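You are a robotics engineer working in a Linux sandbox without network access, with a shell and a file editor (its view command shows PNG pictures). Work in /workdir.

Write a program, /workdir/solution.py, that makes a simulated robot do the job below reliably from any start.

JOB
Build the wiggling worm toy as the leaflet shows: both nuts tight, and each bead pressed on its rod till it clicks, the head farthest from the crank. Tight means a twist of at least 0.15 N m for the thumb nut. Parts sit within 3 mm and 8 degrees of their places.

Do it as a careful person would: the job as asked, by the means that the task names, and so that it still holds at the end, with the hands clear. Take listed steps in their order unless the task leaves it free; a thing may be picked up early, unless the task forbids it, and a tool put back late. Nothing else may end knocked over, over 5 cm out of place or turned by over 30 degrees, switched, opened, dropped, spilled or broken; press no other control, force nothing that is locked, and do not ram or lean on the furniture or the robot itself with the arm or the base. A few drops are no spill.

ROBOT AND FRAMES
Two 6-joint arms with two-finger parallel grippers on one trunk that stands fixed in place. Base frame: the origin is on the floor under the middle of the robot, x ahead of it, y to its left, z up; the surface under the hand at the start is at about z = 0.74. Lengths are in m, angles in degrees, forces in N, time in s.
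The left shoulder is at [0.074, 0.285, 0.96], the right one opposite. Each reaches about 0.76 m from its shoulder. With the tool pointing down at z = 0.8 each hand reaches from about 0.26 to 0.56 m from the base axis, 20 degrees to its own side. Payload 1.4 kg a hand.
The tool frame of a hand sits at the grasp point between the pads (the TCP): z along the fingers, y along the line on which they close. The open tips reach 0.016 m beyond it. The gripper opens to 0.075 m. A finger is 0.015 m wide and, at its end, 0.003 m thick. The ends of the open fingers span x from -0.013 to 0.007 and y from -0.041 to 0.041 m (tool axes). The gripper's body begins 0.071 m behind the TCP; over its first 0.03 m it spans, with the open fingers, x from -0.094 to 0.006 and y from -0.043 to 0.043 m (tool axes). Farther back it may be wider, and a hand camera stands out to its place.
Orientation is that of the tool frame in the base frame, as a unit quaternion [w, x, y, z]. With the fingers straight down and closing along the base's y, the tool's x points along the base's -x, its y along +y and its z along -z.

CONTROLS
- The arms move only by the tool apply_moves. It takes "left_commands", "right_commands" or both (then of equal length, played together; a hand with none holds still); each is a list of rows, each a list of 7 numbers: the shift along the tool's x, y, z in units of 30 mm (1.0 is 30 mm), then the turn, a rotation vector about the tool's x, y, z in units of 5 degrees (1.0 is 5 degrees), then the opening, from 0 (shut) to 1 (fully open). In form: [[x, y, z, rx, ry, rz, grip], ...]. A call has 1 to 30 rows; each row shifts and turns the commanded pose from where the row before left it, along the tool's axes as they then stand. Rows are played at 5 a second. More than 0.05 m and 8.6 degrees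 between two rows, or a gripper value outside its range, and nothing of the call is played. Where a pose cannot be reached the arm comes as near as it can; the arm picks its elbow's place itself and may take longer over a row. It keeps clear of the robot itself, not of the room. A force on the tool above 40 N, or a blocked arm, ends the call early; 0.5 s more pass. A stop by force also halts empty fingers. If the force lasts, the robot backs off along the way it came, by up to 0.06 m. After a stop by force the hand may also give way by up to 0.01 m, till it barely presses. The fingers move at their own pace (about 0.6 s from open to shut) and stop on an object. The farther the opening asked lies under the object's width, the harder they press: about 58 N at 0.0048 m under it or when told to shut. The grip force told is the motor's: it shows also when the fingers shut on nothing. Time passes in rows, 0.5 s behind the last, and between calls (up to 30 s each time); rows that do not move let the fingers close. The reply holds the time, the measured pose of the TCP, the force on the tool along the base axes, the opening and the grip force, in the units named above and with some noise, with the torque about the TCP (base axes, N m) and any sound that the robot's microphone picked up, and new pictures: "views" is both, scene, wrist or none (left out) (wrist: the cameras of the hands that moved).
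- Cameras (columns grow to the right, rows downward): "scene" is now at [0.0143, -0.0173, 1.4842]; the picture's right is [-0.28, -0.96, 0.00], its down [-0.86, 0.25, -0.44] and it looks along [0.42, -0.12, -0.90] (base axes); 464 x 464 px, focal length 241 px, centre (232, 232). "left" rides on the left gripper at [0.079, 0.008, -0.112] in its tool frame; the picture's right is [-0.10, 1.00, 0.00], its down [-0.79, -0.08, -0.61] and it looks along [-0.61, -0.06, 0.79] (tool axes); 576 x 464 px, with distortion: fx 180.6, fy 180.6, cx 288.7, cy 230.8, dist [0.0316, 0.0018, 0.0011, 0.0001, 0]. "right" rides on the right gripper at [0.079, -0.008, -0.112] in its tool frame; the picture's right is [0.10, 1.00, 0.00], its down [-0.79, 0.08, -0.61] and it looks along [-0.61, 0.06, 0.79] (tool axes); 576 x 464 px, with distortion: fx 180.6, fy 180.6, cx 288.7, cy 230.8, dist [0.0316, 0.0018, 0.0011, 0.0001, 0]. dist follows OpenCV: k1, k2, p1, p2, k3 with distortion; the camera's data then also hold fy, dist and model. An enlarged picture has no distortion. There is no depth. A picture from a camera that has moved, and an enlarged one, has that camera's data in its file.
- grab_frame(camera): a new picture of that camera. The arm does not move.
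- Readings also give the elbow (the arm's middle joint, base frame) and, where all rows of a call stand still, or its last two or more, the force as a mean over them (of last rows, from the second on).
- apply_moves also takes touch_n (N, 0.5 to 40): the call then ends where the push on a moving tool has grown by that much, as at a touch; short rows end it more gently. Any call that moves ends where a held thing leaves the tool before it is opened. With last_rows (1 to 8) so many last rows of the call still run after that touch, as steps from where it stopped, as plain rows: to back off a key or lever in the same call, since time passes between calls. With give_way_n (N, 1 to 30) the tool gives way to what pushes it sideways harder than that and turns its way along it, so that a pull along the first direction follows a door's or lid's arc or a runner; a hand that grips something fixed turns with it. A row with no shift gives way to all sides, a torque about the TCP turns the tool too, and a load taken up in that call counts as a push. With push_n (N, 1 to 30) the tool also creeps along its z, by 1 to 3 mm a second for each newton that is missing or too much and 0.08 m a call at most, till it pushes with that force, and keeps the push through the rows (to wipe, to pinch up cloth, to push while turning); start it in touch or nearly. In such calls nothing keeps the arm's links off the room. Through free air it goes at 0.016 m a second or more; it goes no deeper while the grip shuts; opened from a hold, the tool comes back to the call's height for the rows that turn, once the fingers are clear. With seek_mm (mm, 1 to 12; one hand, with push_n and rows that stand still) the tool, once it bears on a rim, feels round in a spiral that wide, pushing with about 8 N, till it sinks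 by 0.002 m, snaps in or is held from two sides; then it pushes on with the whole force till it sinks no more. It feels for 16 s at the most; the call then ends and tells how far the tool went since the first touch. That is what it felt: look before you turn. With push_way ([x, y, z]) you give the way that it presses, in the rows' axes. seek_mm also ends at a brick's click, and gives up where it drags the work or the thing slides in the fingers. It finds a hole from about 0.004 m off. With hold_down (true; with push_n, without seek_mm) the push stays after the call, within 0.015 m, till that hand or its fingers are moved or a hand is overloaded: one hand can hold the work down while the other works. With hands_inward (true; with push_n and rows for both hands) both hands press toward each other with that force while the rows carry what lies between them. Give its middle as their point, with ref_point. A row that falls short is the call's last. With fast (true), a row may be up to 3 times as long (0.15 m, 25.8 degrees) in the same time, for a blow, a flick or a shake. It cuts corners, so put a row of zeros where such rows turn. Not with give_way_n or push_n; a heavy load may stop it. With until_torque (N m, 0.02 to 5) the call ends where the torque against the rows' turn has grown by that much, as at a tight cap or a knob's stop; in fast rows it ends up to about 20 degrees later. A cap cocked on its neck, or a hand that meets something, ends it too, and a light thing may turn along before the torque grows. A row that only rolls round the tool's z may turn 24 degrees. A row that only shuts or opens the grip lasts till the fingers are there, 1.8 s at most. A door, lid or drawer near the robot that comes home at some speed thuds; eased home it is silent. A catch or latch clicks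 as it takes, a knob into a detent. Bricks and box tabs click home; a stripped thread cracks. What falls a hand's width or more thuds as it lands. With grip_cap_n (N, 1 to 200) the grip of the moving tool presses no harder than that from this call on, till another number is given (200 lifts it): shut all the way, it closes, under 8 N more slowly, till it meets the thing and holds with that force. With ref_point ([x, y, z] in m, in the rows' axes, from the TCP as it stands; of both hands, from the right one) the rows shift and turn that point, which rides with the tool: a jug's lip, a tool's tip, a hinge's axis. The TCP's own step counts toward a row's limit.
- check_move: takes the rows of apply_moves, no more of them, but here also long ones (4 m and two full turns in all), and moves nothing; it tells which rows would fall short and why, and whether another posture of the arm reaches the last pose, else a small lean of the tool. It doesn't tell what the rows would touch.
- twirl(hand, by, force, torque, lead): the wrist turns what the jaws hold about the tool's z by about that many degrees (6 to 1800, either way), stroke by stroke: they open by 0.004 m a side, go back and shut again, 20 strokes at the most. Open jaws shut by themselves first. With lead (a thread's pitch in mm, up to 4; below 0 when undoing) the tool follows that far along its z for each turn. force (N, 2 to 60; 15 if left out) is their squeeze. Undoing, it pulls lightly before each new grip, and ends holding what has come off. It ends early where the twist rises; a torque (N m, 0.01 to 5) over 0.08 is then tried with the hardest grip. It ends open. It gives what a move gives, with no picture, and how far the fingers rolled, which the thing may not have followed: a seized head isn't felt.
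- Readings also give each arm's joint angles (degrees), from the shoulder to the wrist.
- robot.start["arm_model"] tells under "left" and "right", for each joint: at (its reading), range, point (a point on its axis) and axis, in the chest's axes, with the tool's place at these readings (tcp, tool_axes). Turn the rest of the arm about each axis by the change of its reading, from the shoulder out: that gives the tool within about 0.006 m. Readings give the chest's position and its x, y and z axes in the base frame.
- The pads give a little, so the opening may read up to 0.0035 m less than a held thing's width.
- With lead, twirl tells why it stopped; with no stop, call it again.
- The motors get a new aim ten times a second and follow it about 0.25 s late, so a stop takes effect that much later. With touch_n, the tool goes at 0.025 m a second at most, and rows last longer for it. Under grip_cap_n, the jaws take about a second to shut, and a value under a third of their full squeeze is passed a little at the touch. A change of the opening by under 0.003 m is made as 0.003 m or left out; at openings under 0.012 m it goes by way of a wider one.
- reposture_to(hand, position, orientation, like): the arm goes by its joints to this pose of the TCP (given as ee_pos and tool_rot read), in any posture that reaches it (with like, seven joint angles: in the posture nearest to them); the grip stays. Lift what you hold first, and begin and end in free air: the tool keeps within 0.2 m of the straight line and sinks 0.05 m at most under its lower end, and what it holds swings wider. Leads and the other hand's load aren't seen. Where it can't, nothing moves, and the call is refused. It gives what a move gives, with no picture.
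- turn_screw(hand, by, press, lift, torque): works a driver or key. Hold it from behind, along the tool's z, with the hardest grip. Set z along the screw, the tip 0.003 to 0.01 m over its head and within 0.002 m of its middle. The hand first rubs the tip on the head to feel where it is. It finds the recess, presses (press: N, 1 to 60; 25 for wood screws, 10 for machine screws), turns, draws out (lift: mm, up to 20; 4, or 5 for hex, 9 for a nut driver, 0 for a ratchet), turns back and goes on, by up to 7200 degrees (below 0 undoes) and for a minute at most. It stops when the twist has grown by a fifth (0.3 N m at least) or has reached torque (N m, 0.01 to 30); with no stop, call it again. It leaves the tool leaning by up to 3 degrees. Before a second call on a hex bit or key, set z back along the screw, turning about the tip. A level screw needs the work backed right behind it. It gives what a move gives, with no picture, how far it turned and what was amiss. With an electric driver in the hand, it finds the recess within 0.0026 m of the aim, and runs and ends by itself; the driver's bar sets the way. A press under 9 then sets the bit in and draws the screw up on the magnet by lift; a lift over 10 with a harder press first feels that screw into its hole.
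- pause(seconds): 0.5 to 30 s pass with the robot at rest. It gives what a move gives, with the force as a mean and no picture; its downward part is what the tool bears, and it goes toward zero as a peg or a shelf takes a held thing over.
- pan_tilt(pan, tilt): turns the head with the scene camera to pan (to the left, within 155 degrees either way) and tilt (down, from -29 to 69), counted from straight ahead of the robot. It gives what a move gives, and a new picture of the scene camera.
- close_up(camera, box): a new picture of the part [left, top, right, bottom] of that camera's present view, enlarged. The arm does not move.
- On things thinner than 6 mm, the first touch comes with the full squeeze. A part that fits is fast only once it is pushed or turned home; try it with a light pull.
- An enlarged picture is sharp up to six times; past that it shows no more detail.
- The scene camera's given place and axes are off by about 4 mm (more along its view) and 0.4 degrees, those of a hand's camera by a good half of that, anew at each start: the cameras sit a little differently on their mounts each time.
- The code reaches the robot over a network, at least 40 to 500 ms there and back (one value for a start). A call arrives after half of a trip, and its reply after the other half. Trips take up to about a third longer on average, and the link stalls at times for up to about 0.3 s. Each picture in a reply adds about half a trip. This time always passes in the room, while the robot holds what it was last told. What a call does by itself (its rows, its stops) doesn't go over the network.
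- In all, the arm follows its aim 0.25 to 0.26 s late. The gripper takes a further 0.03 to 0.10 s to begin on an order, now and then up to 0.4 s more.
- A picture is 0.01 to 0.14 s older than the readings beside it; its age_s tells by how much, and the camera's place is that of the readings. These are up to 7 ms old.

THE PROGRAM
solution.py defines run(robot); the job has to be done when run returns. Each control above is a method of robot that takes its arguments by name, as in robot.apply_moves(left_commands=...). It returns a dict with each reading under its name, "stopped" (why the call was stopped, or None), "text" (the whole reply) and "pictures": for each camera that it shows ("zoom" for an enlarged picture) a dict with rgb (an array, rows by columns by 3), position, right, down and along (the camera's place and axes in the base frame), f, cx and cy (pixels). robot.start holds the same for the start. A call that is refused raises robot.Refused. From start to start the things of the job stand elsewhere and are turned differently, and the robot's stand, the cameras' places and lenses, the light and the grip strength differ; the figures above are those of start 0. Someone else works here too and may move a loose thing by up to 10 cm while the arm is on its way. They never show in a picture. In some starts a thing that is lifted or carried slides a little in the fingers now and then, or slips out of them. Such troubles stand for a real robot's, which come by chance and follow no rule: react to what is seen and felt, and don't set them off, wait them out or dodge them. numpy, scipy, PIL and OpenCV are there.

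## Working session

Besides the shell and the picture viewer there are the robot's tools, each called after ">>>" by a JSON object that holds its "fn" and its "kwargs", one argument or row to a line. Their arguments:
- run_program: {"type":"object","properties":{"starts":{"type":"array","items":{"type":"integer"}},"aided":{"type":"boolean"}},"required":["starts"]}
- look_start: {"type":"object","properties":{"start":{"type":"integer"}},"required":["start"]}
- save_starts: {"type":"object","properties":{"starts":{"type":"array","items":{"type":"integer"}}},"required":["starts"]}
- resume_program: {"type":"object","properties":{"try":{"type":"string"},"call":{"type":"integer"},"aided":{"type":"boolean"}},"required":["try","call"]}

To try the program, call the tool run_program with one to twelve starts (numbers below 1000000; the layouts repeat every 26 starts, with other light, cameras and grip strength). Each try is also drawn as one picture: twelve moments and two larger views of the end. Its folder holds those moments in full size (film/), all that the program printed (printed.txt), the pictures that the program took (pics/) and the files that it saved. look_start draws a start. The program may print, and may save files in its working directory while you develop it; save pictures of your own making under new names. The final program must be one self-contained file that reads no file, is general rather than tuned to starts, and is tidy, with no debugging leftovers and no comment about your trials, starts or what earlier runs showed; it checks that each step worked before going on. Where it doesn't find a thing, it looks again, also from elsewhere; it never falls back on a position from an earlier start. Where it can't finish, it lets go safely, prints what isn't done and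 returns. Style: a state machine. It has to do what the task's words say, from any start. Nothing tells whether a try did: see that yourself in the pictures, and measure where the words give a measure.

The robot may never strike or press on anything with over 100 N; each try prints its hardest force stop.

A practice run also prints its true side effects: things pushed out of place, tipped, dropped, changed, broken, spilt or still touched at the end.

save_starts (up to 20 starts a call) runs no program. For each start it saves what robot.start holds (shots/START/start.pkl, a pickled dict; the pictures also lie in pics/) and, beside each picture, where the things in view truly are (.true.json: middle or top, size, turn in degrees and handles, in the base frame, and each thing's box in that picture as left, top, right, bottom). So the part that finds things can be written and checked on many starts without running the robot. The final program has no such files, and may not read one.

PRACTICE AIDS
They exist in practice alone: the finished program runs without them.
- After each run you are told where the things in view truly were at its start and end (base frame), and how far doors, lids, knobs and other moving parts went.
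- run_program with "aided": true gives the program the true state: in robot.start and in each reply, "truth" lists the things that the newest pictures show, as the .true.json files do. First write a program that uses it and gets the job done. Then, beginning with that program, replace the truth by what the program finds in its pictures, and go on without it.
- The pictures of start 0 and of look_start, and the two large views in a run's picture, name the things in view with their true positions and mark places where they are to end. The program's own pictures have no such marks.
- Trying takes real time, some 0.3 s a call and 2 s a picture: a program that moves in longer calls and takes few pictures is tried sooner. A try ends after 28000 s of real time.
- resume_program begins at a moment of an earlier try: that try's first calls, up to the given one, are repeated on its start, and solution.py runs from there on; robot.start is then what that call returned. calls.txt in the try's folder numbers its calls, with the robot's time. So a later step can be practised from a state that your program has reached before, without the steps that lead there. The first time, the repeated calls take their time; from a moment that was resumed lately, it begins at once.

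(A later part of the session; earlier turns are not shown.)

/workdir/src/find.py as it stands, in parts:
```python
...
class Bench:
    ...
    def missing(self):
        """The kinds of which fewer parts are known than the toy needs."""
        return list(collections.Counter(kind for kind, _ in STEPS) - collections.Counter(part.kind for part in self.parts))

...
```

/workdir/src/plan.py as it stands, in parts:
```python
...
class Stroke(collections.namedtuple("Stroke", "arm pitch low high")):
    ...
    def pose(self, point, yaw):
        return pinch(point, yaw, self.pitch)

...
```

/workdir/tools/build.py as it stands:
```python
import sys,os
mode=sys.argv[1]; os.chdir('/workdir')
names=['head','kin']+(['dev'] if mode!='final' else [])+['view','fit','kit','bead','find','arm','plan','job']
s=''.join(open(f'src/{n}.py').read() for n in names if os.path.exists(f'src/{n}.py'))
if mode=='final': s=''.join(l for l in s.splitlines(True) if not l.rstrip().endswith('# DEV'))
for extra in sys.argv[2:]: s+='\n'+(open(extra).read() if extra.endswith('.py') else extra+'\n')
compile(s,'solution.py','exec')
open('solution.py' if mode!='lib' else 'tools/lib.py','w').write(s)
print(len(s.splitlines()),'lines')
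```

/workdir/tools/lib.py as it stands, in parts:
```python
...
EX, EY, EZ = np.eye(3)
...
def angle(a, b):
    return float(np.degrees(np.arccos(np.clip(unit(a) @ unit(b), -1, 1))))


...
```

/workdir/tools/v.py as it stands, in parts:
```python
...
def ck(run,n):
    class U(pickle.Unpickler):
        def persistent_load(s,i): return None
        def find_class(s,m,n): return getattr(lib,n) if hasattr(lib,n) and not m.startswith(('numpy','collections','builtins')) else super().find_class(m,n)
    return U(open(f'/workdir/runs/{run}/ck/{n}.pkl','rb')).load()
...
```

```bash
cd /workdir && for s in 56 61 70; do echo "=== $s"; grep -v "look " runs/027_start$s/log.txt | cut -c1-170 | head -48; done
```

```text
=== 56
[0 0] SURVEY 
[10 8]    find card [0.82]
[10 8]    find rod [0.9  0.87 0.96 0.93 0.88 0.92 0.89 0.88]
[10 8] site [510.39  37.99 749.  ] -0.132 0.825 []
[10 8] CALIBRATE 
[16 22] fingers left [-1.53  1.02 -2.88] 0.716
[27 45] fingers right [ 1.5   2.59 -0.41] 0.67
[31 53] CHOOSE [('card', 0)]
[31 53] APPROACH 
[32 60]    plan left 4.948 at [100.05  -0.11   2.92] [ 22.  69.  42.  46.  69. -69.] pitch [ 27.49 -10.52] 
[35 66]    seen card [0.03 0.33 0.06] [ 0.11  0.42 -0.02] 0.596 224 sw -0.0
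[35 66] TAKE 
[39 71]    seen card [-0.19  1.04 -0.01] [ 0.84 -0.29  0.04] 0.312 45 sw 0.001
[39 71]    find card [0.31]
[40 73] CHOOSE [('card', 0)]
[40 73] SEARCH 
[49 80]    find card [0.3]
[51 89]    find card [0.16]
[53 93]    find card [0.15]
[55 96]    find card [0.]
[57 100]    find card [0.]
[59 104]    find card [0.07]
[61 108]    find card [0.12]
[63 111]    find card [0.06]
[66 121]    find card [0.12]
[68 125]    find card [0.07]
[70 129]    find card [0.]
[72 133]    find card [0.19]
[72 133]    missing ['card']
[72 133] CHOOSE [('card', 0)]
[72 133] SEARCH 
[81 139]    find card [0.26]
[83 146]    find card [0.07]
[85 150]    find card [0.]
[87 154]    find card [0.]
[89 157]    find card [0.]
[91 161]    find card [0.13]
[93 164]    find card [0.1]
[96 176]    find card [0.24]
[98 180]    find card [0.29]
[100 184]    find card [0.2]
[102 188]    find card [0.1]
[104 192]    find card [0.08]
[104 192]    missing ['card']
[104 192] CHOOSE [('card', 0)]
[104 192] SEARCH 
[113 198]    find card [0.26]
[115 206]    find card [0.07]
=== 61
[0 0] SURVEY 
[10 7]    find card [0.72]
[10 7]    find rod [0.84 0.86 0.91 0.89 0.78 0.96 0.96 0.97]
[10 7] site [559.86 -63.35 749.  ] -0.096 0.826 ['blue']
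[10 7] CALIBRATE 
[16 18] fingers left [ 2.01 -0.68 -6.7 ] 0.847
[27 39] fingers right [-3.45  0.85  2.63] 0.701
[31 46] SEARCH 
[44 59]    missing []
[44 59] CHOOSE [('card', 0)]
[44 59] APPROACH 
[44 59]    plan right 7.0 at [100.22  -0.16   2.92] [ 18.  68.  49.  32.  69. -74.] pitch [25.97 21.11] 
[47 66]    seen card [-0.16 -0.26  0.2 ] [-0.02  1.09 -0.01] 0.672 266 sw -0.0
[47 66] TAKE 
[50 68]    seen card [-0.4   0.52  0.11] [0.29 5.79 0.05] 0.713 77 sw 0.001
[54 73]    gripped 0.0 [3.86 2.13 0.62] 36.8
[56 76] TROUBLE Hindered('the fingers missed the part')
[56 76] RECOVER 
[56 76] CHOOSE [('card', 0)]
[56 76] SEARCH 
[65 82]    find card [0.74]
[75 101]    missing []
[75 101] CHOOSE [('card', 0)]
[75 101] APPROACH 
[75 101]    plan right 7.108 at [100.8    0.2    2.89] [ 18.  69.  46.  34.  69. -74.] pitch [26.03 20.79] 
[78 107]    seen card [-1.17 -0.44  0.21] [-0.    0.71 -0.09] 0.671 251 sw -0.002
[78 107] TAKE 
[81 110]    seen card [-0.2   0.11  0.07] [-0.06  7.15 -0.01] 0.706 72 sw -0.0
[85 114]    gripped 0.0 [ 2.75 -2.22 -2.12] 36.4
[87 117] TROUBLE Hindered('the fingers missed the part')
[87 117] RECOVER 
[87 117] CHOOSE [('card', 0)]
[87 117] SEARCH 
[96 123]    find card [0.63]
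[106 142]    missing []
[106 142] CHOOSE [('card', 0)]
[106 142] SEARCH 
[115 147]    find card [0.65]
[119 157]    missing []
[119 157] CHOOSE [('card', 0)]
[119 157] SEARCH 
[128 161]    find card [0.63]
[138 180]    missing []
[138 180] CHOOSE [('card', 0)]
[138 180] SEARCH 
[147 185]    find card [0.64]
[157 204]    missing []
[157 204] CHOOSE [('card', 0)]
=== 70
[0 0] SURVEY 
[10 8]    find card [0.78]
[10 8]    find rod [0.79 0.88 0.93 0.94 0.84 0.95 0.9  0.84]
[10 8] site [561.67  -6.67 749.  ] 0.857 0.793 []
[10 8] CALIBRATE 
[16 19] fingers left [ 1.31  0.21 -1.74] 0.657
[27 40] fingers right [ 1.25 -1.87 -0.88] 0.778
[31 48] CHOOSE [('card', 0)]
[31 48] APPROACH 
[31 48]    plan right 7.779 at [98.8  -0.14  2.78] [ 19.  74.  37.  39.  64. -71.] pitch [32.07 18.28] 
[34 53]    seen card [ 1.44 -0.16  0.25] [-0.03 -1.81 -0.06] 0.642 253 sw -0.001
[34 53] TAKE 
[37 56]    seen card [-0.82 -0.06  0.02] [-0.22  7.78 -0.01] 0.667 64 sw -0.0
[41 61]    gripped 0.0 [ 2.92  1.79 -4.21] 44.4
[43 64] TROUBLE Hindered('the fingers missed the part')
[43 64] RECOVER 
[43 64] CHOOSE [('card', 0)]
[43 64] SEARCH 
[53 71]    find card [0.8]
[53 71]    missing []
[53 71] CHOOSE [('card', 0)]
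[53 71] SEARCH 
[61 71]    find card [0.8]
[61 71]    missing []
[61 71] CHOOSE [('card', 0)]
[61 71] SEARCH 
[69 71]    find card [0.81]
[69 71]    missing []
[69 71] CHOOSE [('card', 0)]
[69 71] SEARCH 
[77 71]    find card [0.79]
[77 71]    missing []
[77 71] CHOOSE [('card', 0)]
[77 71] SEARCH 
[85 71]    find card [0.82]
[85 71]    missing []
[85 71] CHOOSE [('card', 0)]
[85 71] SEARCH 
[93 71]    find card [0.81]
[93 71]    missing []
[93 71] CHOOSE [('card', 0)]
[93 71] SEARCH 
[93 71] GIVE_UP 
[93 71] END [('card', 0), ('bar', 0), ('nut', 0), ('nut', 1), ('rod', 7), ('rod', 6), ('rod', 5), ('rod', 4), ('rod', 3), ('rod', 2), ('rod', 1), ('rod', 0), ('grey', 1),
```

```bash
cd /workdir && cat tools/show.py; ls runs/027_start56/dbg | head -12; ls runs/027_start61/dbg | head -20; grep -h "gripped" runs/027_start*/log.txt | awk '{print $4}' | sort -n | head -20 | tr '\n' ' '; for s in 52 54 58 60 65 66 69 73 77; do grep -m1 "gripped" runs/027_start$s/log.txt; grep -m1 "plan" runs/027_start$s/log.txt; done
```

```text
"""show.py run pattern... : montage of dbg views with fit marks"""
import sys,glob,pickle,cv2,numpy as np
sys.path.insert(0,'/workdir/tools')
from d import mont
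args=sys.argv[1:]; opt={a.split('=')[0]:float(a.split('=')[1]) for a in args if '=' in a}; args=[a for a in args if '=' not in a]
ims=[];labels=[]
for pat in args[1:]:
    for f in sorted(glob.glob(f'/workdir/runs/{args[0]}/dbg/*{pat}*.pkl')):
        V,extra=pickle.load(open(f,'rb'))
        if 'v' in opt: V=[V[int(opt['v'])]]
        for v in V:
            im=cv2.imdecode(v['jpg'],1)[...,::-1].copy()
            if v['marks'] is not None and opt.get('m',1):
                for p,g in zip(*v['marks']): cv2.circle(im,(int(p[0]*8),int(p[1]*8)),9,(0,255,255) if g else (255,0,255),-1,cv2.LINE_AA,3)
            if v['pts'] is not None and opt.get('m',1):
                c=(np.array(v['pts'])-v['p'])@v['R']; uv=v['f']*c[:,:2]/np.maximum(c[:,2:],1e-3)+v['c']
                for p in np.clip(uv,-1e4,1e4): cv2.circle(im,(int(p[0]*8),int(p[1]*8)),9,(255,255,255),-1,cv2.LINE_AA,3)
            ims.append(im[::-1,::-1] if im.shape[1]>500 else im); labels.append(f.split('/')[-3][-7:]+' '+f.split('/')[-1][:-4])
n=int(opt.get('n',12)); k=int(opt.get('k',0))
print(len(ims)); mont(ims[k:k+n],int(opt.get('c',3)),opt.get('s',.85),labels=labels[k:k+n])
0010_survey.pkl
0035_loose_card.pkl
0039_loose_card.pkl
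0049_search.pkl
0051_sweep.pkl
0053_sweep.pkl
0055_sweep.pkl
0057_sweep.pkl
0059_sweep.pkl
0061_sweep.pkl
0063_sweep.pkl
0066_sweep.pkl
0010_survey.pkl
0040_search.pkl
0042_sweep.pkl
0044_sweep.pkl
0047_loose_card.pkl
0050_loose_card.pkl
0065_search.pkl
0067_sweep.pkl
0069_sweep.pkl
0071_sweep.pkl
0073_sweep.pkl
0075_sweep.pkl
0078_loose_card.pkl
0081_loose_card.pkl
0096_search.pkl
0098_sweep.pkl
0100_sweep.pkl
0102_sweep.pkl
0104_sweep.pkl
0106_sweep.pkl
0.0 0.0 0.0 0.0 2.2 2.2 2.2 2.2 2.2 2.2 2.2 2.3 2.4 2.4 2.7 2.9 2.9 6.5 6.5 6.5 [61 82]    gripped 2.2 [-0.26 -1.31  2.4 ] 58.0
[51 68]    plan left 1.679 at [99.43 -0.23  2.91] [ 41.  56.  59.  41.  73. -45.] pitch [22.    0.64] 
[47 74]    gripped 2.2 [-0.15 -0.04 -0.09] 54.4
[39 62]    plan right 2.905 at [100.12  -0.14   2.95] [ 19.  67.  44.  58.  63. -70.] pitch [28.    0.46] 
[41 59]    gripped 2.7 [0.44 1.05 4.21] 50.4
[31 47]    plan right 4.411 at [100.18  -0.1    3.  ] [ 17.  67.  46.  49.  70. -69.] pitch [21.59 10.77] 
[73 109]    gripped 2.2 [ 1.49 -0.23  0.92] 53.9
[63 97]    plan left 1.958 at [99.54 -0.14  2.89] [ 27.  62.  54.  54.  68. -59.] pitch [22.   0.5] 
[51 88]    gripped 2.2 [0.85 1.02 0.2 ] 58.1
[40 71]    plan left 4.992 at [100.31  -0.09   2.97] [ 14.  69.  45.  51.  62. -68.] pitch [ 27.45 -10.91] 
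[52 74]    gripped 2.2 [ 0.51 -0.02 -0.31] 53.0
[44 62]    plan right 2.001 at [99.12 -0.14  2.89] [ 22.  55.  66.  52.  75. -69.] pitch [16.   -1.26] 
[41 62]    gripped 2.4 [-0.01  1.16 -1.42] 54.7
[31 49]    plan right 5.074 at [100.03  -0.11   2.95] [ 19.  71.  40.  51.  68. -71.] pitch [27.49 10.49] 
[92 130]    gripped 2.2 [-0.65  0.6   1.85] 58.9
[31 47]    plan right 5.185 at [100.08  -0.17   2.92] [ 17.  69.  44.  47.  61. -71.] pitch [33.35 10.53] 
[50 68]    gripped 2.3 [-0.12 -0.02 -0.79] 49.9
[42 57]    plan right 1.962 at [99.44 -0.11  2.92] [ 32.  64.  50.  53.  73. -60.] pitch [22.   -0.82] 
```

```bash
cd /workdir && python3 tools/show.py "027_start[56][61]" 0035_loose 0039_loose 0047_loose 0050_loose c=3 s=0.9 n=9 && grep -v xxx runs/027_start56/log.txt | sed -n 12,24p | cut -c1-150; sed -n 20,34p runs/027_start61/log.txt | cut -c1-150
```

```text
9
[29 50]    look right [-0.65  1.76 -0.16] [-0.41 -0.51 -0.14] [1748.      1.      0.06  959.    789.  ]
[31 53]    look right [-1.47 -0.59 -1.07] [-0.32  0.32  0.09] [1666.      1.      0.07  671.    995.  ]
[31 53] CHOOSE [('card', 0)]
[31 53] APPROACH 
[32 60]    plan left 4.948 at [100.05  -0.11   2.92] [ 22.  69.  42.  46.  69. -69.] pitch [ 27.49 -10.52] 
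[34 66]    look left [-1.43  1.89 -0.85] [ 0.09 -0.04  0.04] [1034.      1.      0.04  639.    395.  ]
[35 66]    seen card [0.03 0.33 0.06] [ 0.11  0.42 -0.02] 0.596 224 sw -0.0
[35 66] TAKE 
[39 71]    look left [-0.81 -0.28  0.03] [-0.01  0.04 -0.14] [1204.      1.      0.04  777.    427.  ]
[39 71]    seen card [-0.19  1.04 -0.01] [ 0.84 -0.29  0.04] 0.312 45 sw 0.001
[39 71]    find card [0.31]
[40 73] CHOOSE [('card', 0)]
[40 73] SEARCH 
[44 59]    plan right 7.0 at [100.22  -0.16   2.92] [ 18.  68.  49.  32.  69. -74.] pitch [25.97 21.11] 
[46 66]    look right [-0.06 -1.65 -3.06] [-0.5   0.03 -0.21] [907.     1.     0.05 488.   419.  ]
[47 66]    seen card [-0.16 -0.26  0.2 ] [-0.02  1.09 -0.01] 0.672 266 sw -0.0
[47 66] TAKE 
[50 68]    look right [-1.14  2.49 -0.12] [-0.14 -0.05  0.2 ] [916.     1.     0.04 481.   433.  ]
[50 68]    seen card [-0.4   0.52  0.11] [0.29 5.79 0.05] 0.713 77 sw 0.001
[54 73]    gripped 0.0 [3.86 2.13 0.62] 36.8
[56 76] TROUBLE Hindered('the fingers missed the part')
[56 76] RECOVER 
[56 76] CHOOSE [('card', 0)]
[56 76] SEARCH 
[65 82]    find card [0.74]
[67 88]    look right [-0.59  0.54  0.13] [ 0.27 -0.03 -0.19] [1546.      1.      0.07  606.    940.  ]
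[69 92]    look right [ 0.28  2.72 -0.69] [0.43 0.04 0.18] [1048.      1.      0.09  364.    684.  ]
[71 95]    look right [-1.45 -0.11 -0.54] [ 0.21  0.21 -0.09] [503.     1.     0.13 156.   347.  ]
```

View /workdir/v/a.png

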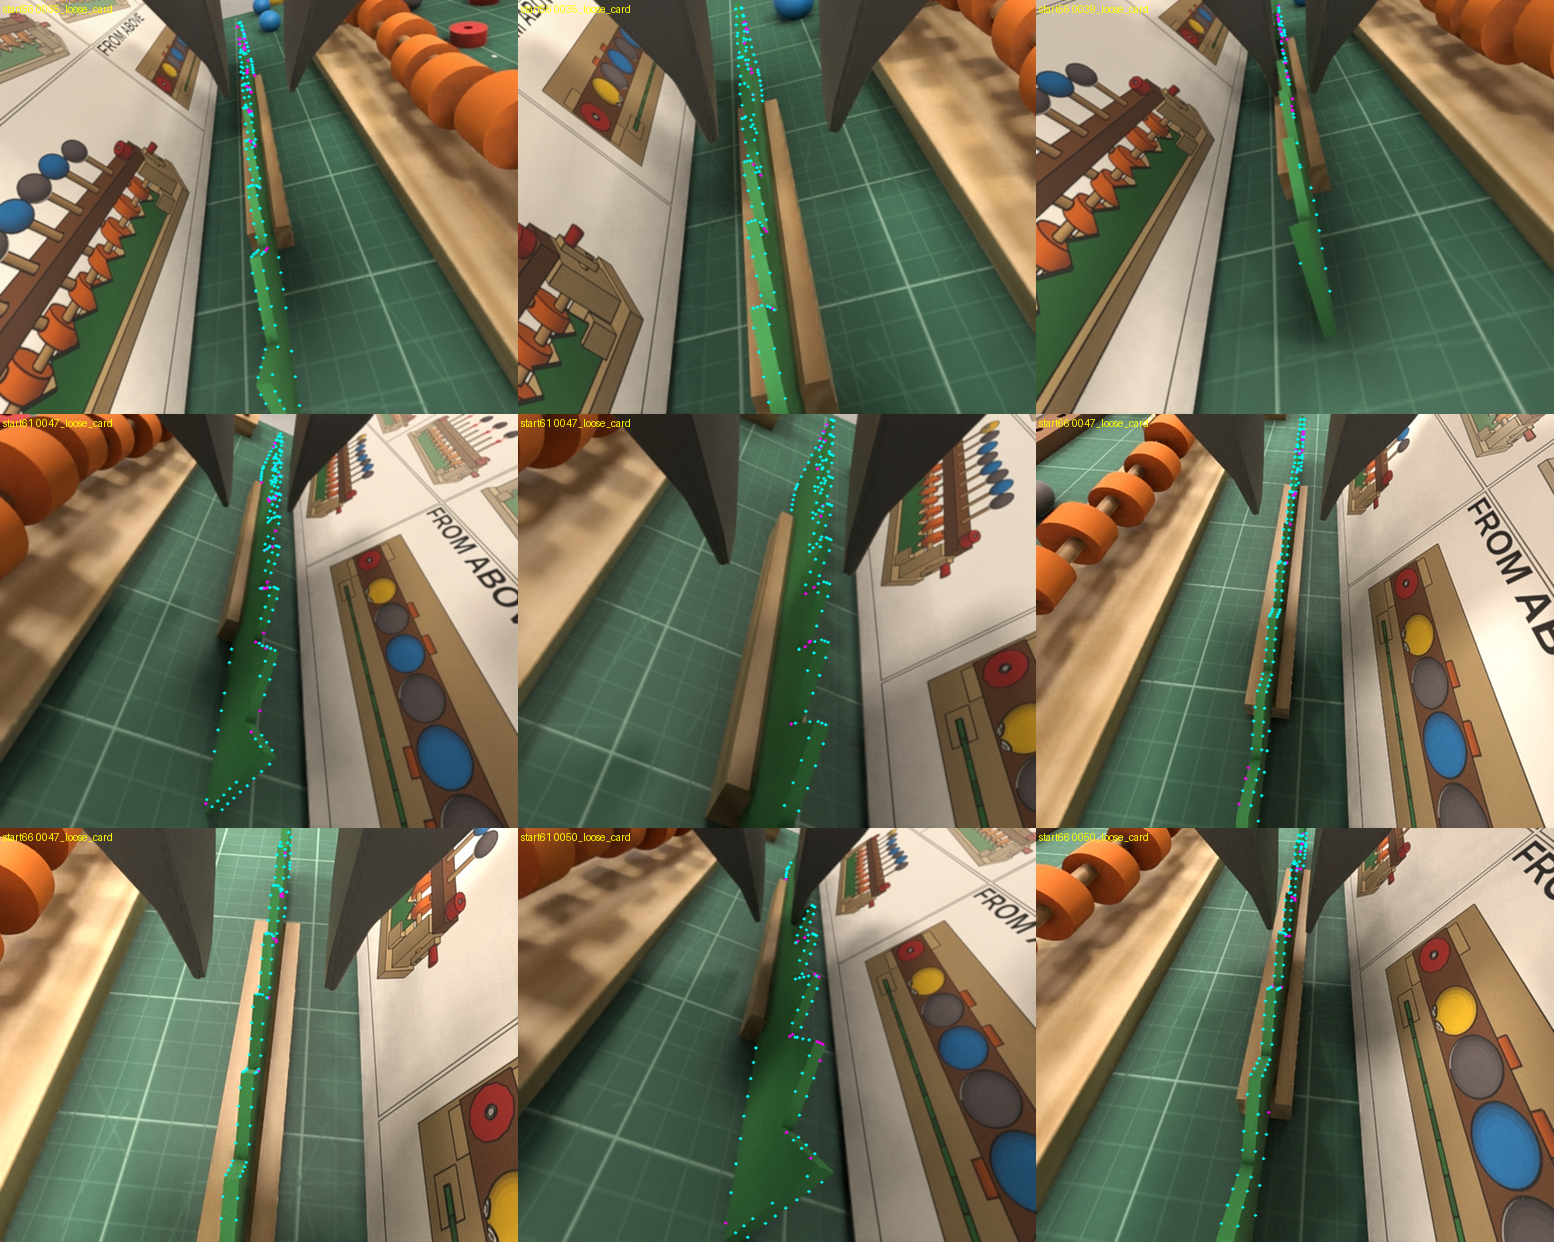

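```bash
cd /workdir && tools/lg 027_start58 " look " 150 | sed -n 8,75p; ls runs/027_start58/dbg | head -30 | tr '\n' ' '
```

```text
[31 47] CHOOSE [('card', 0)]
[31 47] APPROACH 
[31 47] plan right 4.411 at [100.18 -0.1 3.] [17. 67. 46. 49. 70. -69.] pitch [21.59 10.77] 
[34 51] seen card [-0.06 -0.52 0.21] [0.09 0.58 -0.02] 0.651 209 sw -0.0
[34 51] TAKE 
[37 55] seen card [-0.01 -2.17 -0.29] [-1.7 -0.53 -0.13] 0.619 60 sw -0.002
[41 59] gripped 2.7 [0.44 1.05 4.21] 50.4
[44 61] in hand [0.1 0.15 -0.01] [-0.62 -0.78 0.87] 0.015 0.438 39 0.729
[44 61] INSERT 
[48 67] toy frame [-0.11 -2.11] -0.033 0.557 253
[49 67] in hand [1.13 0.07 0.57] [-0.7 1.78 0.74] 0.013 0.491 164 0.616
[52 70] hover [-0.41 -0.22 25.42] [-0.06 -0.22 25.11]
[53 71] miss [-0.7 0.04 18.73] [-0.36 0.04 18.4] entry 21.7
[54 72] miss [-0.57 0.52 18.28] [-0.32 0.52 16.99] entry 21.7
[55 74] miss [-0.35 0.38 17.72] [-0.3 0.39 15.05] entry 21.7
[56 75] miss [0.27 0.46 17.36] [0.22 0.49 13.73] entry 21.7
[57 76] miss [0.38 0.44 16.26] [-0.1 0.47 12.22] entry 21.7
[58 78] miss [0.65 -0.1 13.31] [-0.17 -0.05 8.53] entry 21.7
[59 79] miss [0.9 -0.72 9.52] [-0.14 -0.69 5.14] entry 21.7
[60 81] miss [0.61 -0.51 8.92] [0.23 -0.47 4.54] entry 21.7
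[61 82] miss [0.62 -0.61 8.82] [0.23 -0.57 4.44] entry 21.7
[62 83] miss [0.62 -0.61 8.62] [0.24 -0.57 4.24] entry 21.7
[63 84] miss [0.62 -0.51 8.62] [0.23 -0.47 4.24] entry 21.7
[64 86] miss [0.62 -0.51 8.62] [0.23 -0.47 4.24] entry 21.7
[65 87] miss [0.72 -0.61 8.62] [0.33 -0.57 4.24] entry 21.7
[65 87] miss [0.72 -0.61 8.62] [0.33 -0.57 4.24] entry 21.7
[68 89] toy frame [0.16 0.68] -0.146 0.582 262
[69 89] in hand [-2.73 -0.06 0.72] [0. -2.42 -0.24] -0.004 0.449 150 0.554
[73 93] hover [-0.29 -0.2 24.62] [-0.12 -0.2 24.39]
[74 94] miss [-0.16 0.23 19.01] [0.09 0.24 18.37] entry 21.7
[75 95] miss [-0.26 0.47 15.81] [0.14 0.47 15.16] entry 21.7
[76 97] miss [0.06 0.81 11.91] [-0.05 0.85 7.46] entry 21.7
[77 98] miss [0.37 0.64 9.82] [-0.56 0.7 4.73] entry 21.7
[78 100] miss [0.57 0.55 9.72] [-0.37 0.6 4.63] entry 21.7
[79 101] miss [1.02 0.36 8.9] [-0.66 0.4 4.87] entry 21.7
[80 103] miss [1.02 0.34 8.56] [-0.07 0.38 4.19] entry 21.7
[81 104] miss [0.95 0.2 8.12] [-0.22 0.24 3.43] entry 21.7
[82 105] miss [0.95 0.2 8.22] [-0.22 0.24 3.53] entry 21.7
[83 106] miss [0.95 0.2 8.22] [-0.22 0.24 3.53] entry 21.7
[84 108] miss [1.04 0.2 8.22] [-0.13 0.24 3.53] entry 21.7
[85 109] miss [1.04 0.2 8.22] [-0.13 0.24 3.53] entry 21.7
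[86 110] miss [1.21 0.21 8.25] [-0.31 0.26 3.49] entry 21.7
[86 110] miss [1.21 0.21 8.25] [-0.31 0.26 3.49] entry 21.7
[89 112] toy frame [0.05 0.29] -0.032 0.624 261
[90 112] in hand [-1.51 -0.03 0.89] [-0.79 -3.71 -0.07] -0.001 0.576 201 0.521
[93 115] hover [-1.86 -0.27 24.05] [-1.49 -0.27 23.91]
[94 116] miss [-1.39 -0.23 18.4] [-1.09 -0.23 17.92] entry 21.7
[95 118] miss [-0.83 0.06 17.07] [-0.27 0.07 16.2] entry 21.7
[96 119] miss [-0.02 -0.23 14.31] [-0.07 -0.23 13.11] entry 21.7
[97 121] miss [0.61 -1.34 6.9] [-0.29 -1.34 5.73] entry 21.7
[98 122] miss [0.61 -1.24 6.7] [-0.29 -1.24 5.53] entry 21.7
[99 123] miss [0.71 -1.44 6.7] [-0.19 -1.43 5.53] entry 21.7
[100 125] miss [0.71 -1.44 6.7] [-0.19 -1.43 5.53] entry 21.7
[101 126] miss [0.31 -1.49 6.55] [0.14 -1.49 5.7] entry 21.7
[102 127] miss [0.4 -1.49 6.55] [0.24 -1.48 5.7] entry 21.7
[103 128] miss [0.41 -1.48 6.45] [0.24 -1.48 5.59] entry 21.7
[104 130] miss [0.41 -1.58 6.45] [0.24 -1.58 5.6] entry 21.7
[105 131] miss [0.5 -1.58 6.45] [0.34 -1.58 5.59] entry 21.7
[106 132] miss [0.69 -1.48 6.34] [0.4 -1.48 5.5] entry 21.7
[106 132] miss [0.69 -1.48 6.34] [0.4 -1.48 5.5] entry 21.7
[109 134] toy frame [0.15 0.36] -0.018 0.643 279
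[110 134] in hand [-2.37 0.01 0.28] [-0.4 -2.52 0.45] 0.008 0.423 145 0.584
[113 137] hover [-0.59 0.42 24.65] [-0.13 0.42 25.25]
[114 138] miss [-0. -0.32 17.71] [-0.01 -0.32 16.93] entry 21.7
[115 140] miss [0.29 0.08 15.16] [-0.1 0.09 12.35] entry 21.7
[116 141] miss [0.37 0.28 11.62] [-0.17 0.3 8.49] entry 21.7
[117 143] miss [0.48 0.39 11.02] [-0.06 0.41 7.88] entry 21.7
[118 144] miss [0.74 0.2 10.02] [-0.47 0.22 6.88] entry 21.7
0010_survey.pkl 0034_loose_card.pkl 0037_loose_card.pkl 0044_hand_card.pkl 0048_toy.pkl 0049_hand_card.pkl 0068_toy.pkl 0069_hand_card.pkl 0089_toy.pkl 0090_hand_card.pkl 0109_toy.pkl 0110_hand_card.pkl 0129_toy.pkl 0130_hand_card.pkl 0150_toy.pkl 0151_hand_card.pkl 0170_toy.pkl 0171_hand_card.pkl 0189_toy.pkl 0190_hand_card.pkl 0194_hand_card.pkl 0217_hand_card.pkl 0231_loose_card.pkl 0234_loose_card.pkl 0237_loose_card.pkl 0242_hand_card.pkl 0245_toy.pkl 0246_hand_card.pkl 0266_toy.pkl 0267_hand_card.pkl 
```

```bash
cd /workdir && python3 tools/show.py "027_start58" 0037_loose 0044_hand 0049_hand 0069_hand c=3 s=0.9 n=9
```

```text
9
```

View /workdir/v/a.png

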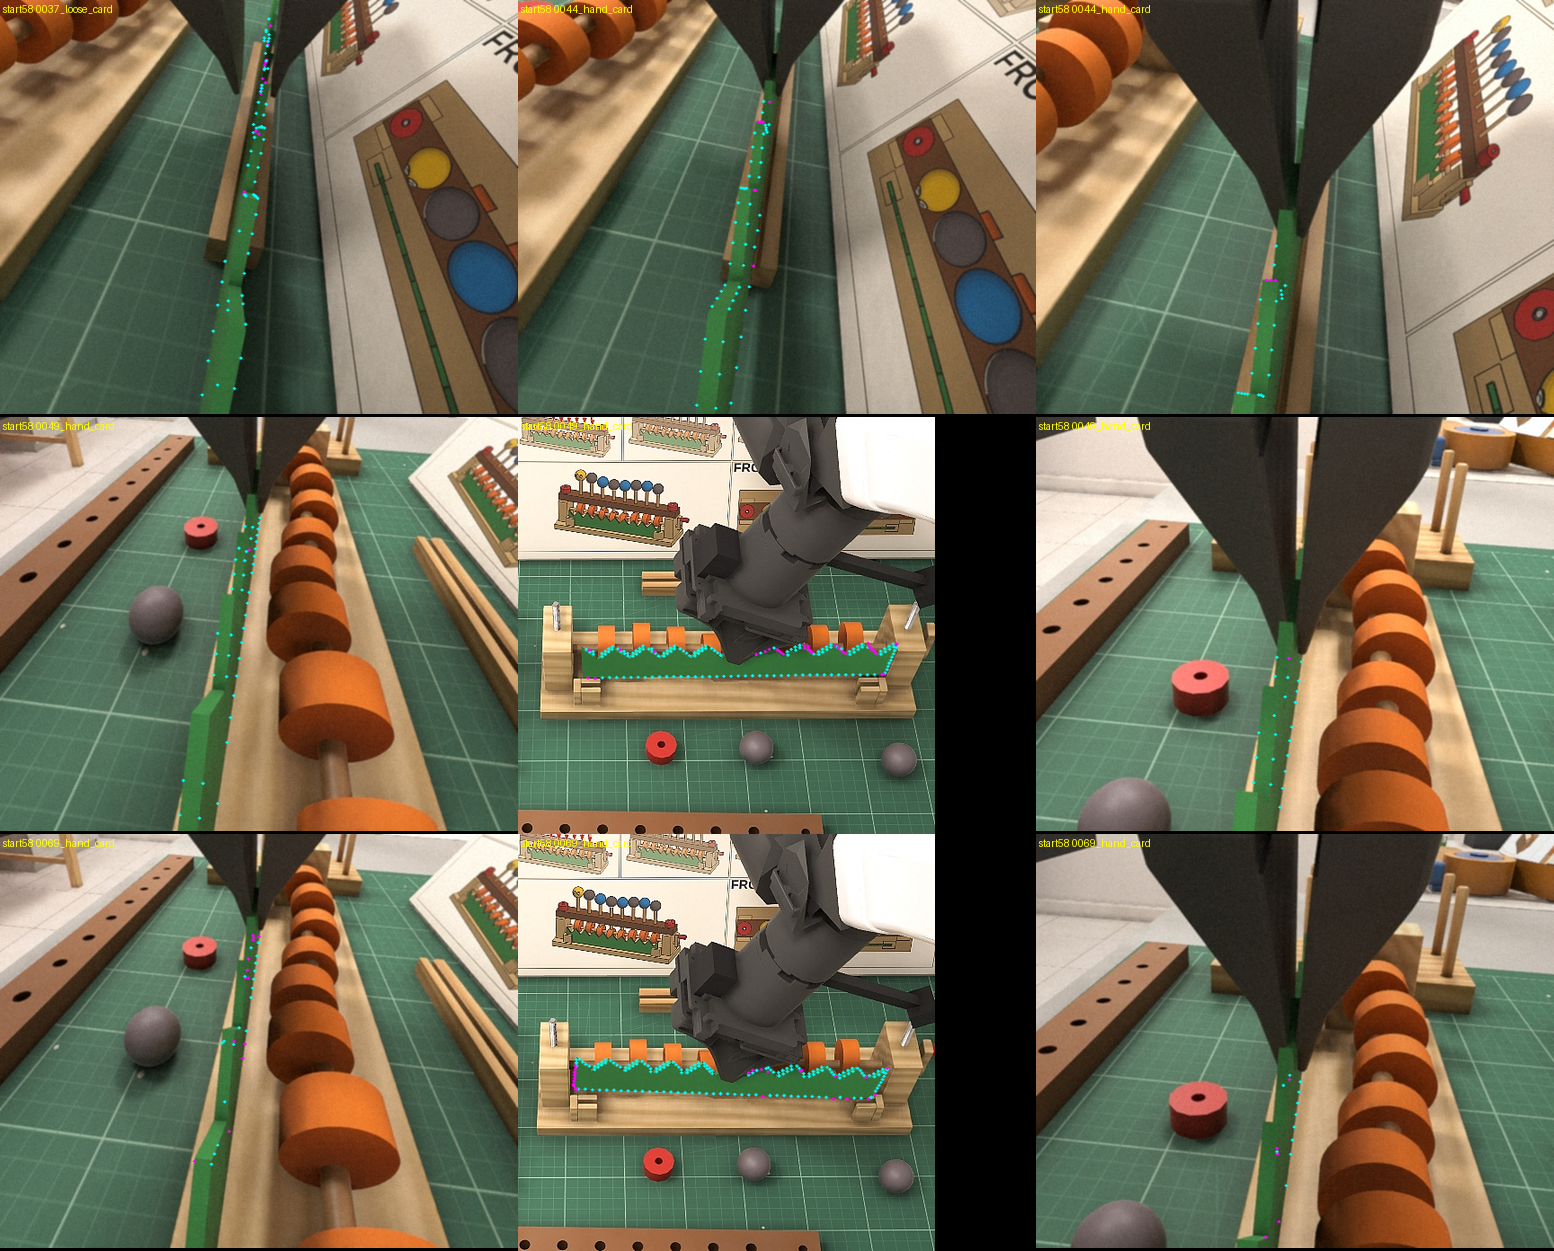

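```bash
cd /workdir && tools/lg 027_start60 " look | miss | toy | hover|stroke left|placed|seen|in hand|twist|find" 170 | sed -n 8,90p
```

```text
[63 97] CHOOSE [('card', 0)]
[63 97] APPROACH 
[63 97] plan left 1.958 at [99.54 -0.14 2.89] [27. 62. 54. 54. 68. -59.] pitch [22. 0.5] 
[66 102] TAKE 
[73 109] gripped 2.2 [1.49 -0.23 0.92] 53.9
[76 111] INSERT 
[93 127] RELEASE 
[97 130] CHOOSE [('card', 0)]
[97 130] CHOOSE [('bar', 0)]
[97 130] APPROACH 
[98 136] plan right 1.142 at [-145.08 56.76 9.29] [64. 39. 102. 13. 81. -27.] pitch [22. 0.42] 
[102 144] TAKE 
[108 150] gripped 31.2 [0.15 0.38 -0.39] 53.8
[111 152] INSERT 
[124 162] RELEASE 
[130 166] CHOOSE [('bar', 0)]
[130 166] CHOOSE [('nut', 0)]
[130 166] APPROACH 
[131 173] plan left 1.359 at [-133.61 -173.5 6.84] [63. 48. 87. 23. 88. -7.] pitch [21.96 -3.33] 
[135 180] TAKE 
[141 186] gripped 24.2 [0.72 -0.98 0.48] 54.3
[144 188] INSERT 
[157 199] RELEASE 
[162 203] CHOOSE [('nut', 0)]
[162 203] SCREW 
[263 431] TIGHTEN 
[362 519] TROUBLE Hindered("the nut isn't tight yet")
[362 519] RECOVER 
[362 519] CHOOSE [('nut', 0)]
[362 519] SCREW 
[382 551] TIGHTEN 
[400 564] CHOOSE [('nut', 1)]
[400 564] APPROACH 
[401 569] plan right 2.065 at [-143. -7.18 4.04] [67. 41. 97. 32. 92. 66.] pitch [3.99 -3.26] 
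[404 577] TEXT right hand out of reach, approached as far as the arm can: row 3 (row 3: the arm would meet the robot's body; short by 0.009 m and 1.0 degrees)
[404 577] TROUBLE Hindered("the right arm can't get where it has to")
[404 577] RECOVER 
[404 577] CHOOSE [('nut', 1)]
[404 577] APPROACH 
[404 577] plan right 3.49 at [-143. -7.18 4.04] [59. 33. 122. -1. 75. 84.] pitch [-13.17 -19.62] 
[405 578] TEXT right hand out of reach, approached as far as the arm can: row 2 (row 2: the arm would meet the robot's body; short by 0.006 m and 3.0 degrees) | stopped i
[406 581] TEXT stopped in row 8 (right hand): the force on the tool passed its limit at 44 N (the readings are from after the stop); the commanded pose is now the measure
[406 581] TROUBLE Hindered("the right arm can't get where it has to")
[406 581] RECOVER 
[406 581] CHOOSE [('nut', 1)]
[406 581] APPROACH 
[406 581] plan right 4.102 at [-143. -7.18 4.04] [62. 46. 90. 38. 80. 61.] pitch [-7.99 -3.26] 
[408 584] TEXT right hand out of reach, approached as far as the arm can: row 4 (row 4: the arm would meet the robot's body; short by 0.018 m and 3.0 degrees) | stopped i
[408 584] TROUBLE Hindered("the right arm can't get where it has to")
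[408 584] RECOVER 
[408 584] CHOOSE [('nut', 1)]
[408 584] APPROACH 
[408 584] plan right 4.955 at [-143. -7.18 4.04] [66. 73. 43. 79. 88. 42.] pitch [-13.59 13.72] 
[409 587] TEXT stopped in row 9 (right hand): the force on the tool passed its limit at 42 N (the readings are from after the stop); the commanded pose is now the measure
[410 588] TEXT stopped in row 6 (right hand): the force on the tool passed its limit at 40 N (the readings are from after the stop); the commanded pose is now the measure
[410 588] TROUBLE Hindered("the right arm can't get where it has to")
[410 588] RECOVER 
[410 588] CHOOSE [('nut', 1)]
[410 588] APPROACH 
[412 596] plan left 5.668 at [-143. -7.18 4.04] [58. 40. 109. 48. 102. 34.] pitch [-7.53 -19.62] 
[414 603] TEXT left hand out of reach, approached as far as the arm can: row 2 (row 2: the arm would meet the robot's body; short by 0.005 m and 1.0 degrees) | stopped in
[414 603] TROUBLE Hindered("the left arm can't get where it has to")
[414 603] RECOVER 
[414 603] CHOOSE [('nut', 1)]
[414 603] APPROACH 
[416 609] plan right 5.984 at [-143. -7.18 4.04] [67. 41. 97. 32. 92. 66.] pitch [3.99 -3.26] 
[419 618] TEXT right hand out of reach, approached as far as the arm can: row 3 (row 3: the arm would meet the robot's body; short by 0.011 m and 1.0 degrees)
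[419 618] TROUBLE Hindered("the right arm can't get where it has to")
[419 618] RECOVER 
[419 618] CHOOSE [('nut', 1)]
[419 618] APPROACH 
[419 618] plan right 7.091 at [-143. -7.18 4.04] [66. 73. 43. 79. 88. 42.] pitch [-13.59 13.72] 
[420 618] TEXT right hand out of reach, approached as far as the arm can: row 1 (row 1: the arm would meet the robot's body; short by 0.004 m and 1.0 degrees)
[421 619] TEXT right hand out of reach, approached as far as the arm can: row 1 (row 1: the arm would meet the robot's body; short by 0.004 m and 1.0 degrees)
[421 619] TROUBLE Hindered("the right arm can't get where it has to")
[421 619] RECOVER 
[421 619] CHOOSE [('nut', 1)]
[421 619] APPROACH 
[421 619] plan right 7.72 at [-143. -7.18 4.04] [59. 33. 122. -1. 75. 84.] pitch [-13.17 -19.62] 
[422 620] TEXT right hand out of reach, approached as far as the arm can: row 2 (row 2: the arm would meet the robot's body; short by 0.006 m and 2.0 degrees)
[423 621] TEXT right hand out of reach, approached as far as the arm can: row 2 (row 2: the arm would meet the robot's body; short by 0.008 m and 3.0 degrees)
[423 621] TROUBLE Hindered("the right arm can't get where it has to")
[423 621] RECOVER 
```

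```bash
cd /workdir && tools/lg 027_start77 " look | miss | toy | hover|stroke left|placed|seen|in hand|twist|find" 170 | sed -n 8,60p | awk '{printf "%s ; ", $0} END {print ""}'; cat > tools/t.py <<'E'
from v import *
for run in ['027_start77','027_start60','027_start52']:
    n=sorted(int(os.path.basename(f)[:-4]) for f in glob.glob(f'/workdir/runs/{run}/ck/*.pkl'))
    j=ck(run,n[-1]); b=j.bench
    print(run,n[-1],j.todo[0],b.site.p,b.missing())
    for p in b.parts:
        if p.place is None and p.kind!='rod': print('  ',p.kind,p.pose.p*1e3,round(angle(p.pose.R[:,2],EZ)),p.maybe_tipped)
E
python3 tools/build.py lib; cd tools; python3 t.py
```

```text
[42 57] CHOOSE [('card', 0)] ; [42 57] APPROACH  ; [42 57] plan right 1.962 at [99.44 -0.11 2.92] [32. 64. 50. 53. 73. -60.] pitch [22. -0.82]  ; [45 63] TAKE  ; [50 68] gripped 2.3 [-0.12 -0.02 -0.79] 49.9 ; [53 70] INSERT  ; [65 80] RELEASE  ; [69 83] CHOOSE [('card', 0)] ; [69 83] CHOOSE [('bar', 0)] ; [69 83] APPROACH  ; [69 83] plan right 1.206 at [-145.35 0.04 9.56] [54. 26. 125. 8. 80. -37.] pitch [22. 0.42]  ; [72 86] TAKE  ; [77 92] gripped 31.3 [0.21 0.18 -0.35] 49.8 ; [80 94] INSERT  ; [95 107] RELEASE  ; [101 111] CHOOSE [('bar', 0)] ; [101 111] CHOOSE [('nut', 0)] ; [101 111] APPROACH  ; [102 117] plan left 1.646 at [-167.42 -195.47 7.39] [68. 55. 70. 28. 76. -35.] pitch [27.98 -2.21]  ; [106 126] TAKE  ; [111 131] gripped 24.3 [-0.37 0.94 -1.32] 49.9 ; [114 133] INSERT  ; [129 149] RELEASE  ; [134 152] CHOOSE [('nut', 0)] ; [134 152] SCREW  ; [235 375] TIGHTEN  ; [261 397] CHOOSE [('nut', 1)] ; [261 397] APPROACH  ; [262 402] plan right 2.097 at [-193.21 76.62 3.91] [66. 43. 95. 39. 97. 58.] pitch [4. 1.98]  ; [265 408] CHOOSE [('nut', 1)] ; [265 408] SEARCH  ; [298 467] missing ['nut'] ; [298 467] CHOOSE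 [('nut', 1)] ; [298 467] SEARCH  ; [307 470] missing [] ; [307 470] CHOOSE [('nut', 1)] ; [307 470] APPROACH  ; [307 470] plan right 2.627 at [-193.22 76.57 3.85] [65. 39. 104. 30. 95. 67.] pitch [3.99 -3.47]  ; [310 478] CHOOSE [('nut', 1)] ; [310 478] SEARCH  ; [343 536] missing ['nut'] ; [343 536] CHOOSE [('nut', 1)] ; [343 536] SEARCH  ; [352 540] missing [] ; [352 540] CHOOSE [('nut', 1)] ; [352 540] APPROACH  ; [352 540] plan right 2.064 at [-193.28 76.55 3.95] [65. 39. 102. 33. 95. 65.] pitch [4. -2.37]  ; [355 548] CHOOSE [('nut', 1)] ; [355 548] SEARCH  ; [388 606] missing ['nut'] ; [388 606] CHOOSE [('nut', 1)] ; [388 606] SEARCH  ; [397 609] missing [] ; 
2311 lines
027_start77 400 ('nut', 1) [ 0.41 -0.02  0.75] ['nut']
   grey [ 313.53 -167.06  761.5 ] 0 False
   grey [ 362.23 -218.26  761.5 ] 0 False
   grey [ 251.87 -293.74  761.5 ] 0 False
   blue [ 281.43 -380.27  752.5 ] 0 True
   blue [ 478.75 -316.79  761.5 ] 0 False
   blue [ 499.24 -218.85  761.5 ] 0 False
   head [ 390.99 -379.64  752.5 ] 0 True
   grey [ 235.1  -361.05  752.5 ] 0 True
027_start60 656 ('nut', 1) [0.41 0.04 0.75] ['nut', 'grey']
   grey [ 297.37 -224.21  761.5 ] 0 False
   grey [ 367.19 -261.56  761.5 ] 0 False
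   grey [ 586.32 -222.53  761.5 ] 0 False
   blue [ 476.21 -265.17  761.5 ] 0 False
   blue [ 506.49 -208.22  761.5 ] 0 False
   blue [ 528.16 -290.88  761.5 ] 0 False
   head [ 217.41 -359.02  752.5 ] 0 True
027_start52 1022 ('grey', 7) [ 0.36 -0.06  0.75] ['grey']
   blue [ 429.22 -362.36  761.5 ] 0 False
   blue [ 446.61 -222.33  761.5 ] 0 False
   blue [ 459.31 -408.41  752.5 ] 0 True
   head [ 345.43 -449.82  752.5 ] 0 True
```

```bash
cd /workdir && tools/lg 027_start60 " look |placed" 120 | awk '/^\[162 /{p=1} p' | head -120 | sed 's/ sw .*//' | awk '{printf "%s ; ", $0} END {print ""}'
```

```text
[162 203] seen nut [0.07 0.45 0.28] [0. 0. -0.03] 0.972 208 ; [162 203] CHOOSE [('nut', 0)] ; [162 203] SCREW  ; [162 203] stroke left (16, -80, 40) ; [165 207] toy bar [-0.07 -0.06] 0.028 0.815 296 ; [166 207] seen nut [0.58 -0.26 -0.67] [0. 0. -0.52] 0.878 180 ; [172 217] toy bar [-0.3 0.08] 0.108 0.913 345 ; [173 217] seen nut [-0.22 0.54 0.54] [0. 0. 0.1] 0.923 144 ; [173 217] stroke left 1995.0 slack 5.818 True ; [177 230] stroke left 1875.0 slack 5.485 True ; [181 242] stroke left 1755.0 slack 5.152 True ; [187 254] toy bar [-0.28 -0.29] 0.07 0.929 355 ; [188 254] seen nut [0.04 -0.14 -0.05] [0. 0. -2.35] 0.927 139 ; [188 254] stroke left 1635.0 slack 4.766 True ; [192 266] stroke left 1515.0 slack 4.433 True ; [196 279] stroke left 1395.0 slack 4.1 True ; [202 290] toy bar [-0.58 0.28] 0.265 0.921 350 ; [203 290] seen nut [-0.03 -0.04 -0.07] [0. 0. -0.93] 0.907 136 ; [203 290] stroke left 1275.0 slack 3.692 True ; [207 304] stroke left 1155.0 slack 3.358 True ; [211 316] stroke left 1035.0 slack 3.025 True ; [217 327] toy bar [-0.99 0.15] 0.297 0.921 351 ; [218 327] seen nut [0.03 -0.04 0.03] [0. 0. -0.76] 0.905 134 ; [218 327] stroke left 915.0 slack 2.72 True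 ; [222 340] stroke left 795.0 slack 2.386 True ; [226 352] stroke left 675.0 slack 2.053 True ; [232 365] toy bar [-0.87 0.52] 0.329 0.918 347 ; [233 365] seen nut [-0.07 0.05 -0.01] [0. 0. -0.35] 0.927 139 ; [233 365] stroke left 555.0 slack 1.707 True ; [237 377] stroke left 435.0 slack 1.374 True ; [241 390] stroke left 315.0 slack 1.041 True ; [247 402] toy bar [-1. 0.74] 0.385 0.922 345 ; [248 402] seen nut [-0.15 0.25 0.1] [0. 0. -0.39] 0.884 130 ; [248 402] stroke left 195.0 slack 0.808 True ; [254 416] toy bar [-0.07 0.18] 0.082 0.92 344 ; [255 416] seen nut [0.05 0.02 -0.] [0. 0. -0.28] 0.853 128 ; [255 416] stroke left 75.0 slack 0.473 True ; [261 427] toy bar [-0.39 0.13] 0.177 0.915 378 ; [262 427] seen nut [-0.04 -0.13 -0.16] [0. 0. -3.42] 0.712 126 ; [262 427] stroke left 0.0 slack 0.105 True ; [263 431] TIGHTEN  ; [271 436] toy bar [-0.07 0.07] 0.092 0.791 272 ; [273 438] toy bar [0.05 0.08] -0.096 0.961 246 ; [273 438] twist 32 0.045 dragged 0.096 lag -0.196 ; [275 440] toy bar [-0.04 0.14] 0.013 0.961 249 ; [275 440] twist 24 0.073 dragged 0.083 lag -0.104 ; [277 442] toy bar [0.05 -0.04] -0.003 0.937 253 ; [277 442] twist 16 0.072 dragged 0.085 lag -0.709 ; [279 444] toy bar [-0.04 0.04] -0.018 0.917 264 ; [279 444] twist 8 0.152 dragged 0.103 lag -1.255 ; [281 446] toy bar [-0.09 0.05] -0.035 0.9 262 ; [281 446] twist 5 0.232 dragged 0.139 lag -1.408 ; [283 447] toy bar [-0.34 0.14] -0.103 0.879 261 ; [283 447] twist 2 0.283 dragged 0.242 lag -1.929 ; [285 449] toy bar [-0.16 -0.03] -0.046 0.918 269 ; [285 449] twist -1 0.131 dragged 0.288 lag -1.072 ; [287 451] toy bar [-0.01 0.01] 0.0 0.921 267 ; [287 451] twist -4 0.131 dragged 0.288 lag -0.816 ; [289 453] toy bar [-0.03 -0.03] -0.011 0.924 266 ; [289 453] twist -7 0.131 dragged 0.299 lag -0.835 ;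 [291 455] toy bar [-0.01 0.02] -0.001 0.931 268 ; [291 455] twist -10 0.171 dragged 0.3 lag -1.129 ; [293 457] toy bar [-0.02 -0.] -0.001 0.927 266 ; [293 457] twist -13 0.141 dragged 0.301 lag -1.093 ; [295 459] toy bar [0. -0.01] -0.0 0.93 266 ; [295 459] twist -16 0.149 dragged 0.301 lag -1.066 ; [297 461] toy bar [-0.04 -0.03] -0.01 0.95 268 ; [297 461] twist -19 0.098 dragged 0.311 lag -0.997 ; [299 463] toy bar [-0.01 -0.02] -0.0 0.94 264 ; [299 463] twist -22 0.18 dragged 0.311 lag -1.397 ; [301 465] toy bar [-0.02 0.01] -0.001 0.95 267 ; [301 465] twist -25 0.15 dragged 0.312 lag -1.162 ; [303 466] toy bar [-0. 0.03] -0.002 0.95 266 ; [303 466] twist -28 0.141 dragged 0.314 lag -1.101 ; [305 468] toy bar [-0.04 -0.04] -0.001 0.939 263 ; [305 468] twist -31 0.208 dragged 0.315 lag -1.254 ; [307 470] toy bar [-0.05 -0.06] -0.016 0.946 265 ; [307 470] twist -34 0.17 dragged 0.331 lag -1.252 ; [309 472] toy bar [-0.01 0.03] -0.004 0.939 262 ; [309 472] twist -37 0.185 dragged 0.334 lag -1.358 ; [311 474] toy bar [-0.01 -0.] -0.007 0.946 264 ; [311 474] twist -40 0.262 dragged 0.341 lag -1.744 ; [313 476] toy bar [-0.04 -0.06] -0.004 0.953 266 ; [313 476] twist -43 0.2 dragged 0.345 lag -1.497 ; [315 478] toy bar [-0.02 -0.] -0.002 0.961 268 ; [315 478] twist -46 0.185 dragged 0.348 lag -1.52 ; [317 480] toy bar [-0.02 -0.04] 0.003 0.953 265 ; [317 480] twist -49 0.201 dragged 0.344 lag -1.697 ; [319 482] toy bar [-0.01 0.] -0.01 0.935 260 ; [319 482] twist -52 0.227 dragged 0.355 lag -1.747 ; [321 484] toy bar [-0.02 -0.01] -0.003 0.935 260 ; [321 484] twist -55 0.245 dragged 0.358 lag -1.67 ; [323 486] toy bar [-0. -0.01] -0.005 0.935 260 ; [323 486] twist -58 0.249 dragged 0.363 lag -1.697 ; [325 487] toy bar [0.02 0.03] -0.008 0.942 261 ; [325 487] twist -61 0.279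 dragged 0.371 lag -1.906 ; [327 489] toy bar [-0.06 -0.05] -0.014 0.931 258 ; [327 489] twist -64 0.237 dragged 0.385 lag -2.012 ; [329 491] toy bar [0.05 0.01] -0.025 0.953 263 ; [329 491] twist -67 0.251 dragged 0.41 lag -1.822 ; [331 493] toy bar [-0.1 -0.04] -0.007 0.935 257 ; [331 493] twist -70 0.224 dragged 0.416 lag -1.769 ; [333 495] toy bar [-0.04 0.01] -0.011 0.942 260 ; [333 495] twist -73 0.287 dragged 0.427 lag -1.44 ; [335 497] toy bar [0.01 0.01] -0.006 0.942 259 ; [335 497] twist -76 0.193 dragged 0.434 lag -1.719 ; [337 499] toy bar [-0.03 -0.03] -0.0 0.949 261 ; [337 499] twist -79 0.219 dragged 0.434 lag -1.546 ; [339 501] toy bar [0. 0.07] -0.021 0.953 262 ; [339 501] twist -82 0.298 dragged 0.455 lag -1.807 ; [342 502] toy bar [-0.17 0.09] 0.037 0.924 340 ; [343 502] seen nut [0.08 0.28 0.01] [0. 0. -0.64] 0.875 126 ; [348 508] toy bar [-0.19 -0.18] 0.105 0.75 258 ; [350 510] toy bar [-0.29 -1.59] 0.589 0.068 17 ; [350 510] twist 32 0.187 dragged 0.0 lag -0.368 ; [352 512] toy bar [-1.83 2.1] -0.191 0.043 11 ; [352 512] twist 24 0.223 dragged 0.0 lag -0.866 ; [354 514] toy bar [1.51 1.1] -0.319 0.023 6 ; [354 514] twist 21 0.364 dragged 0.0 lag -1.797 ; [356 516] toy bar [-0.95 -0.84] -0.775 0.023 6 ; 
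```

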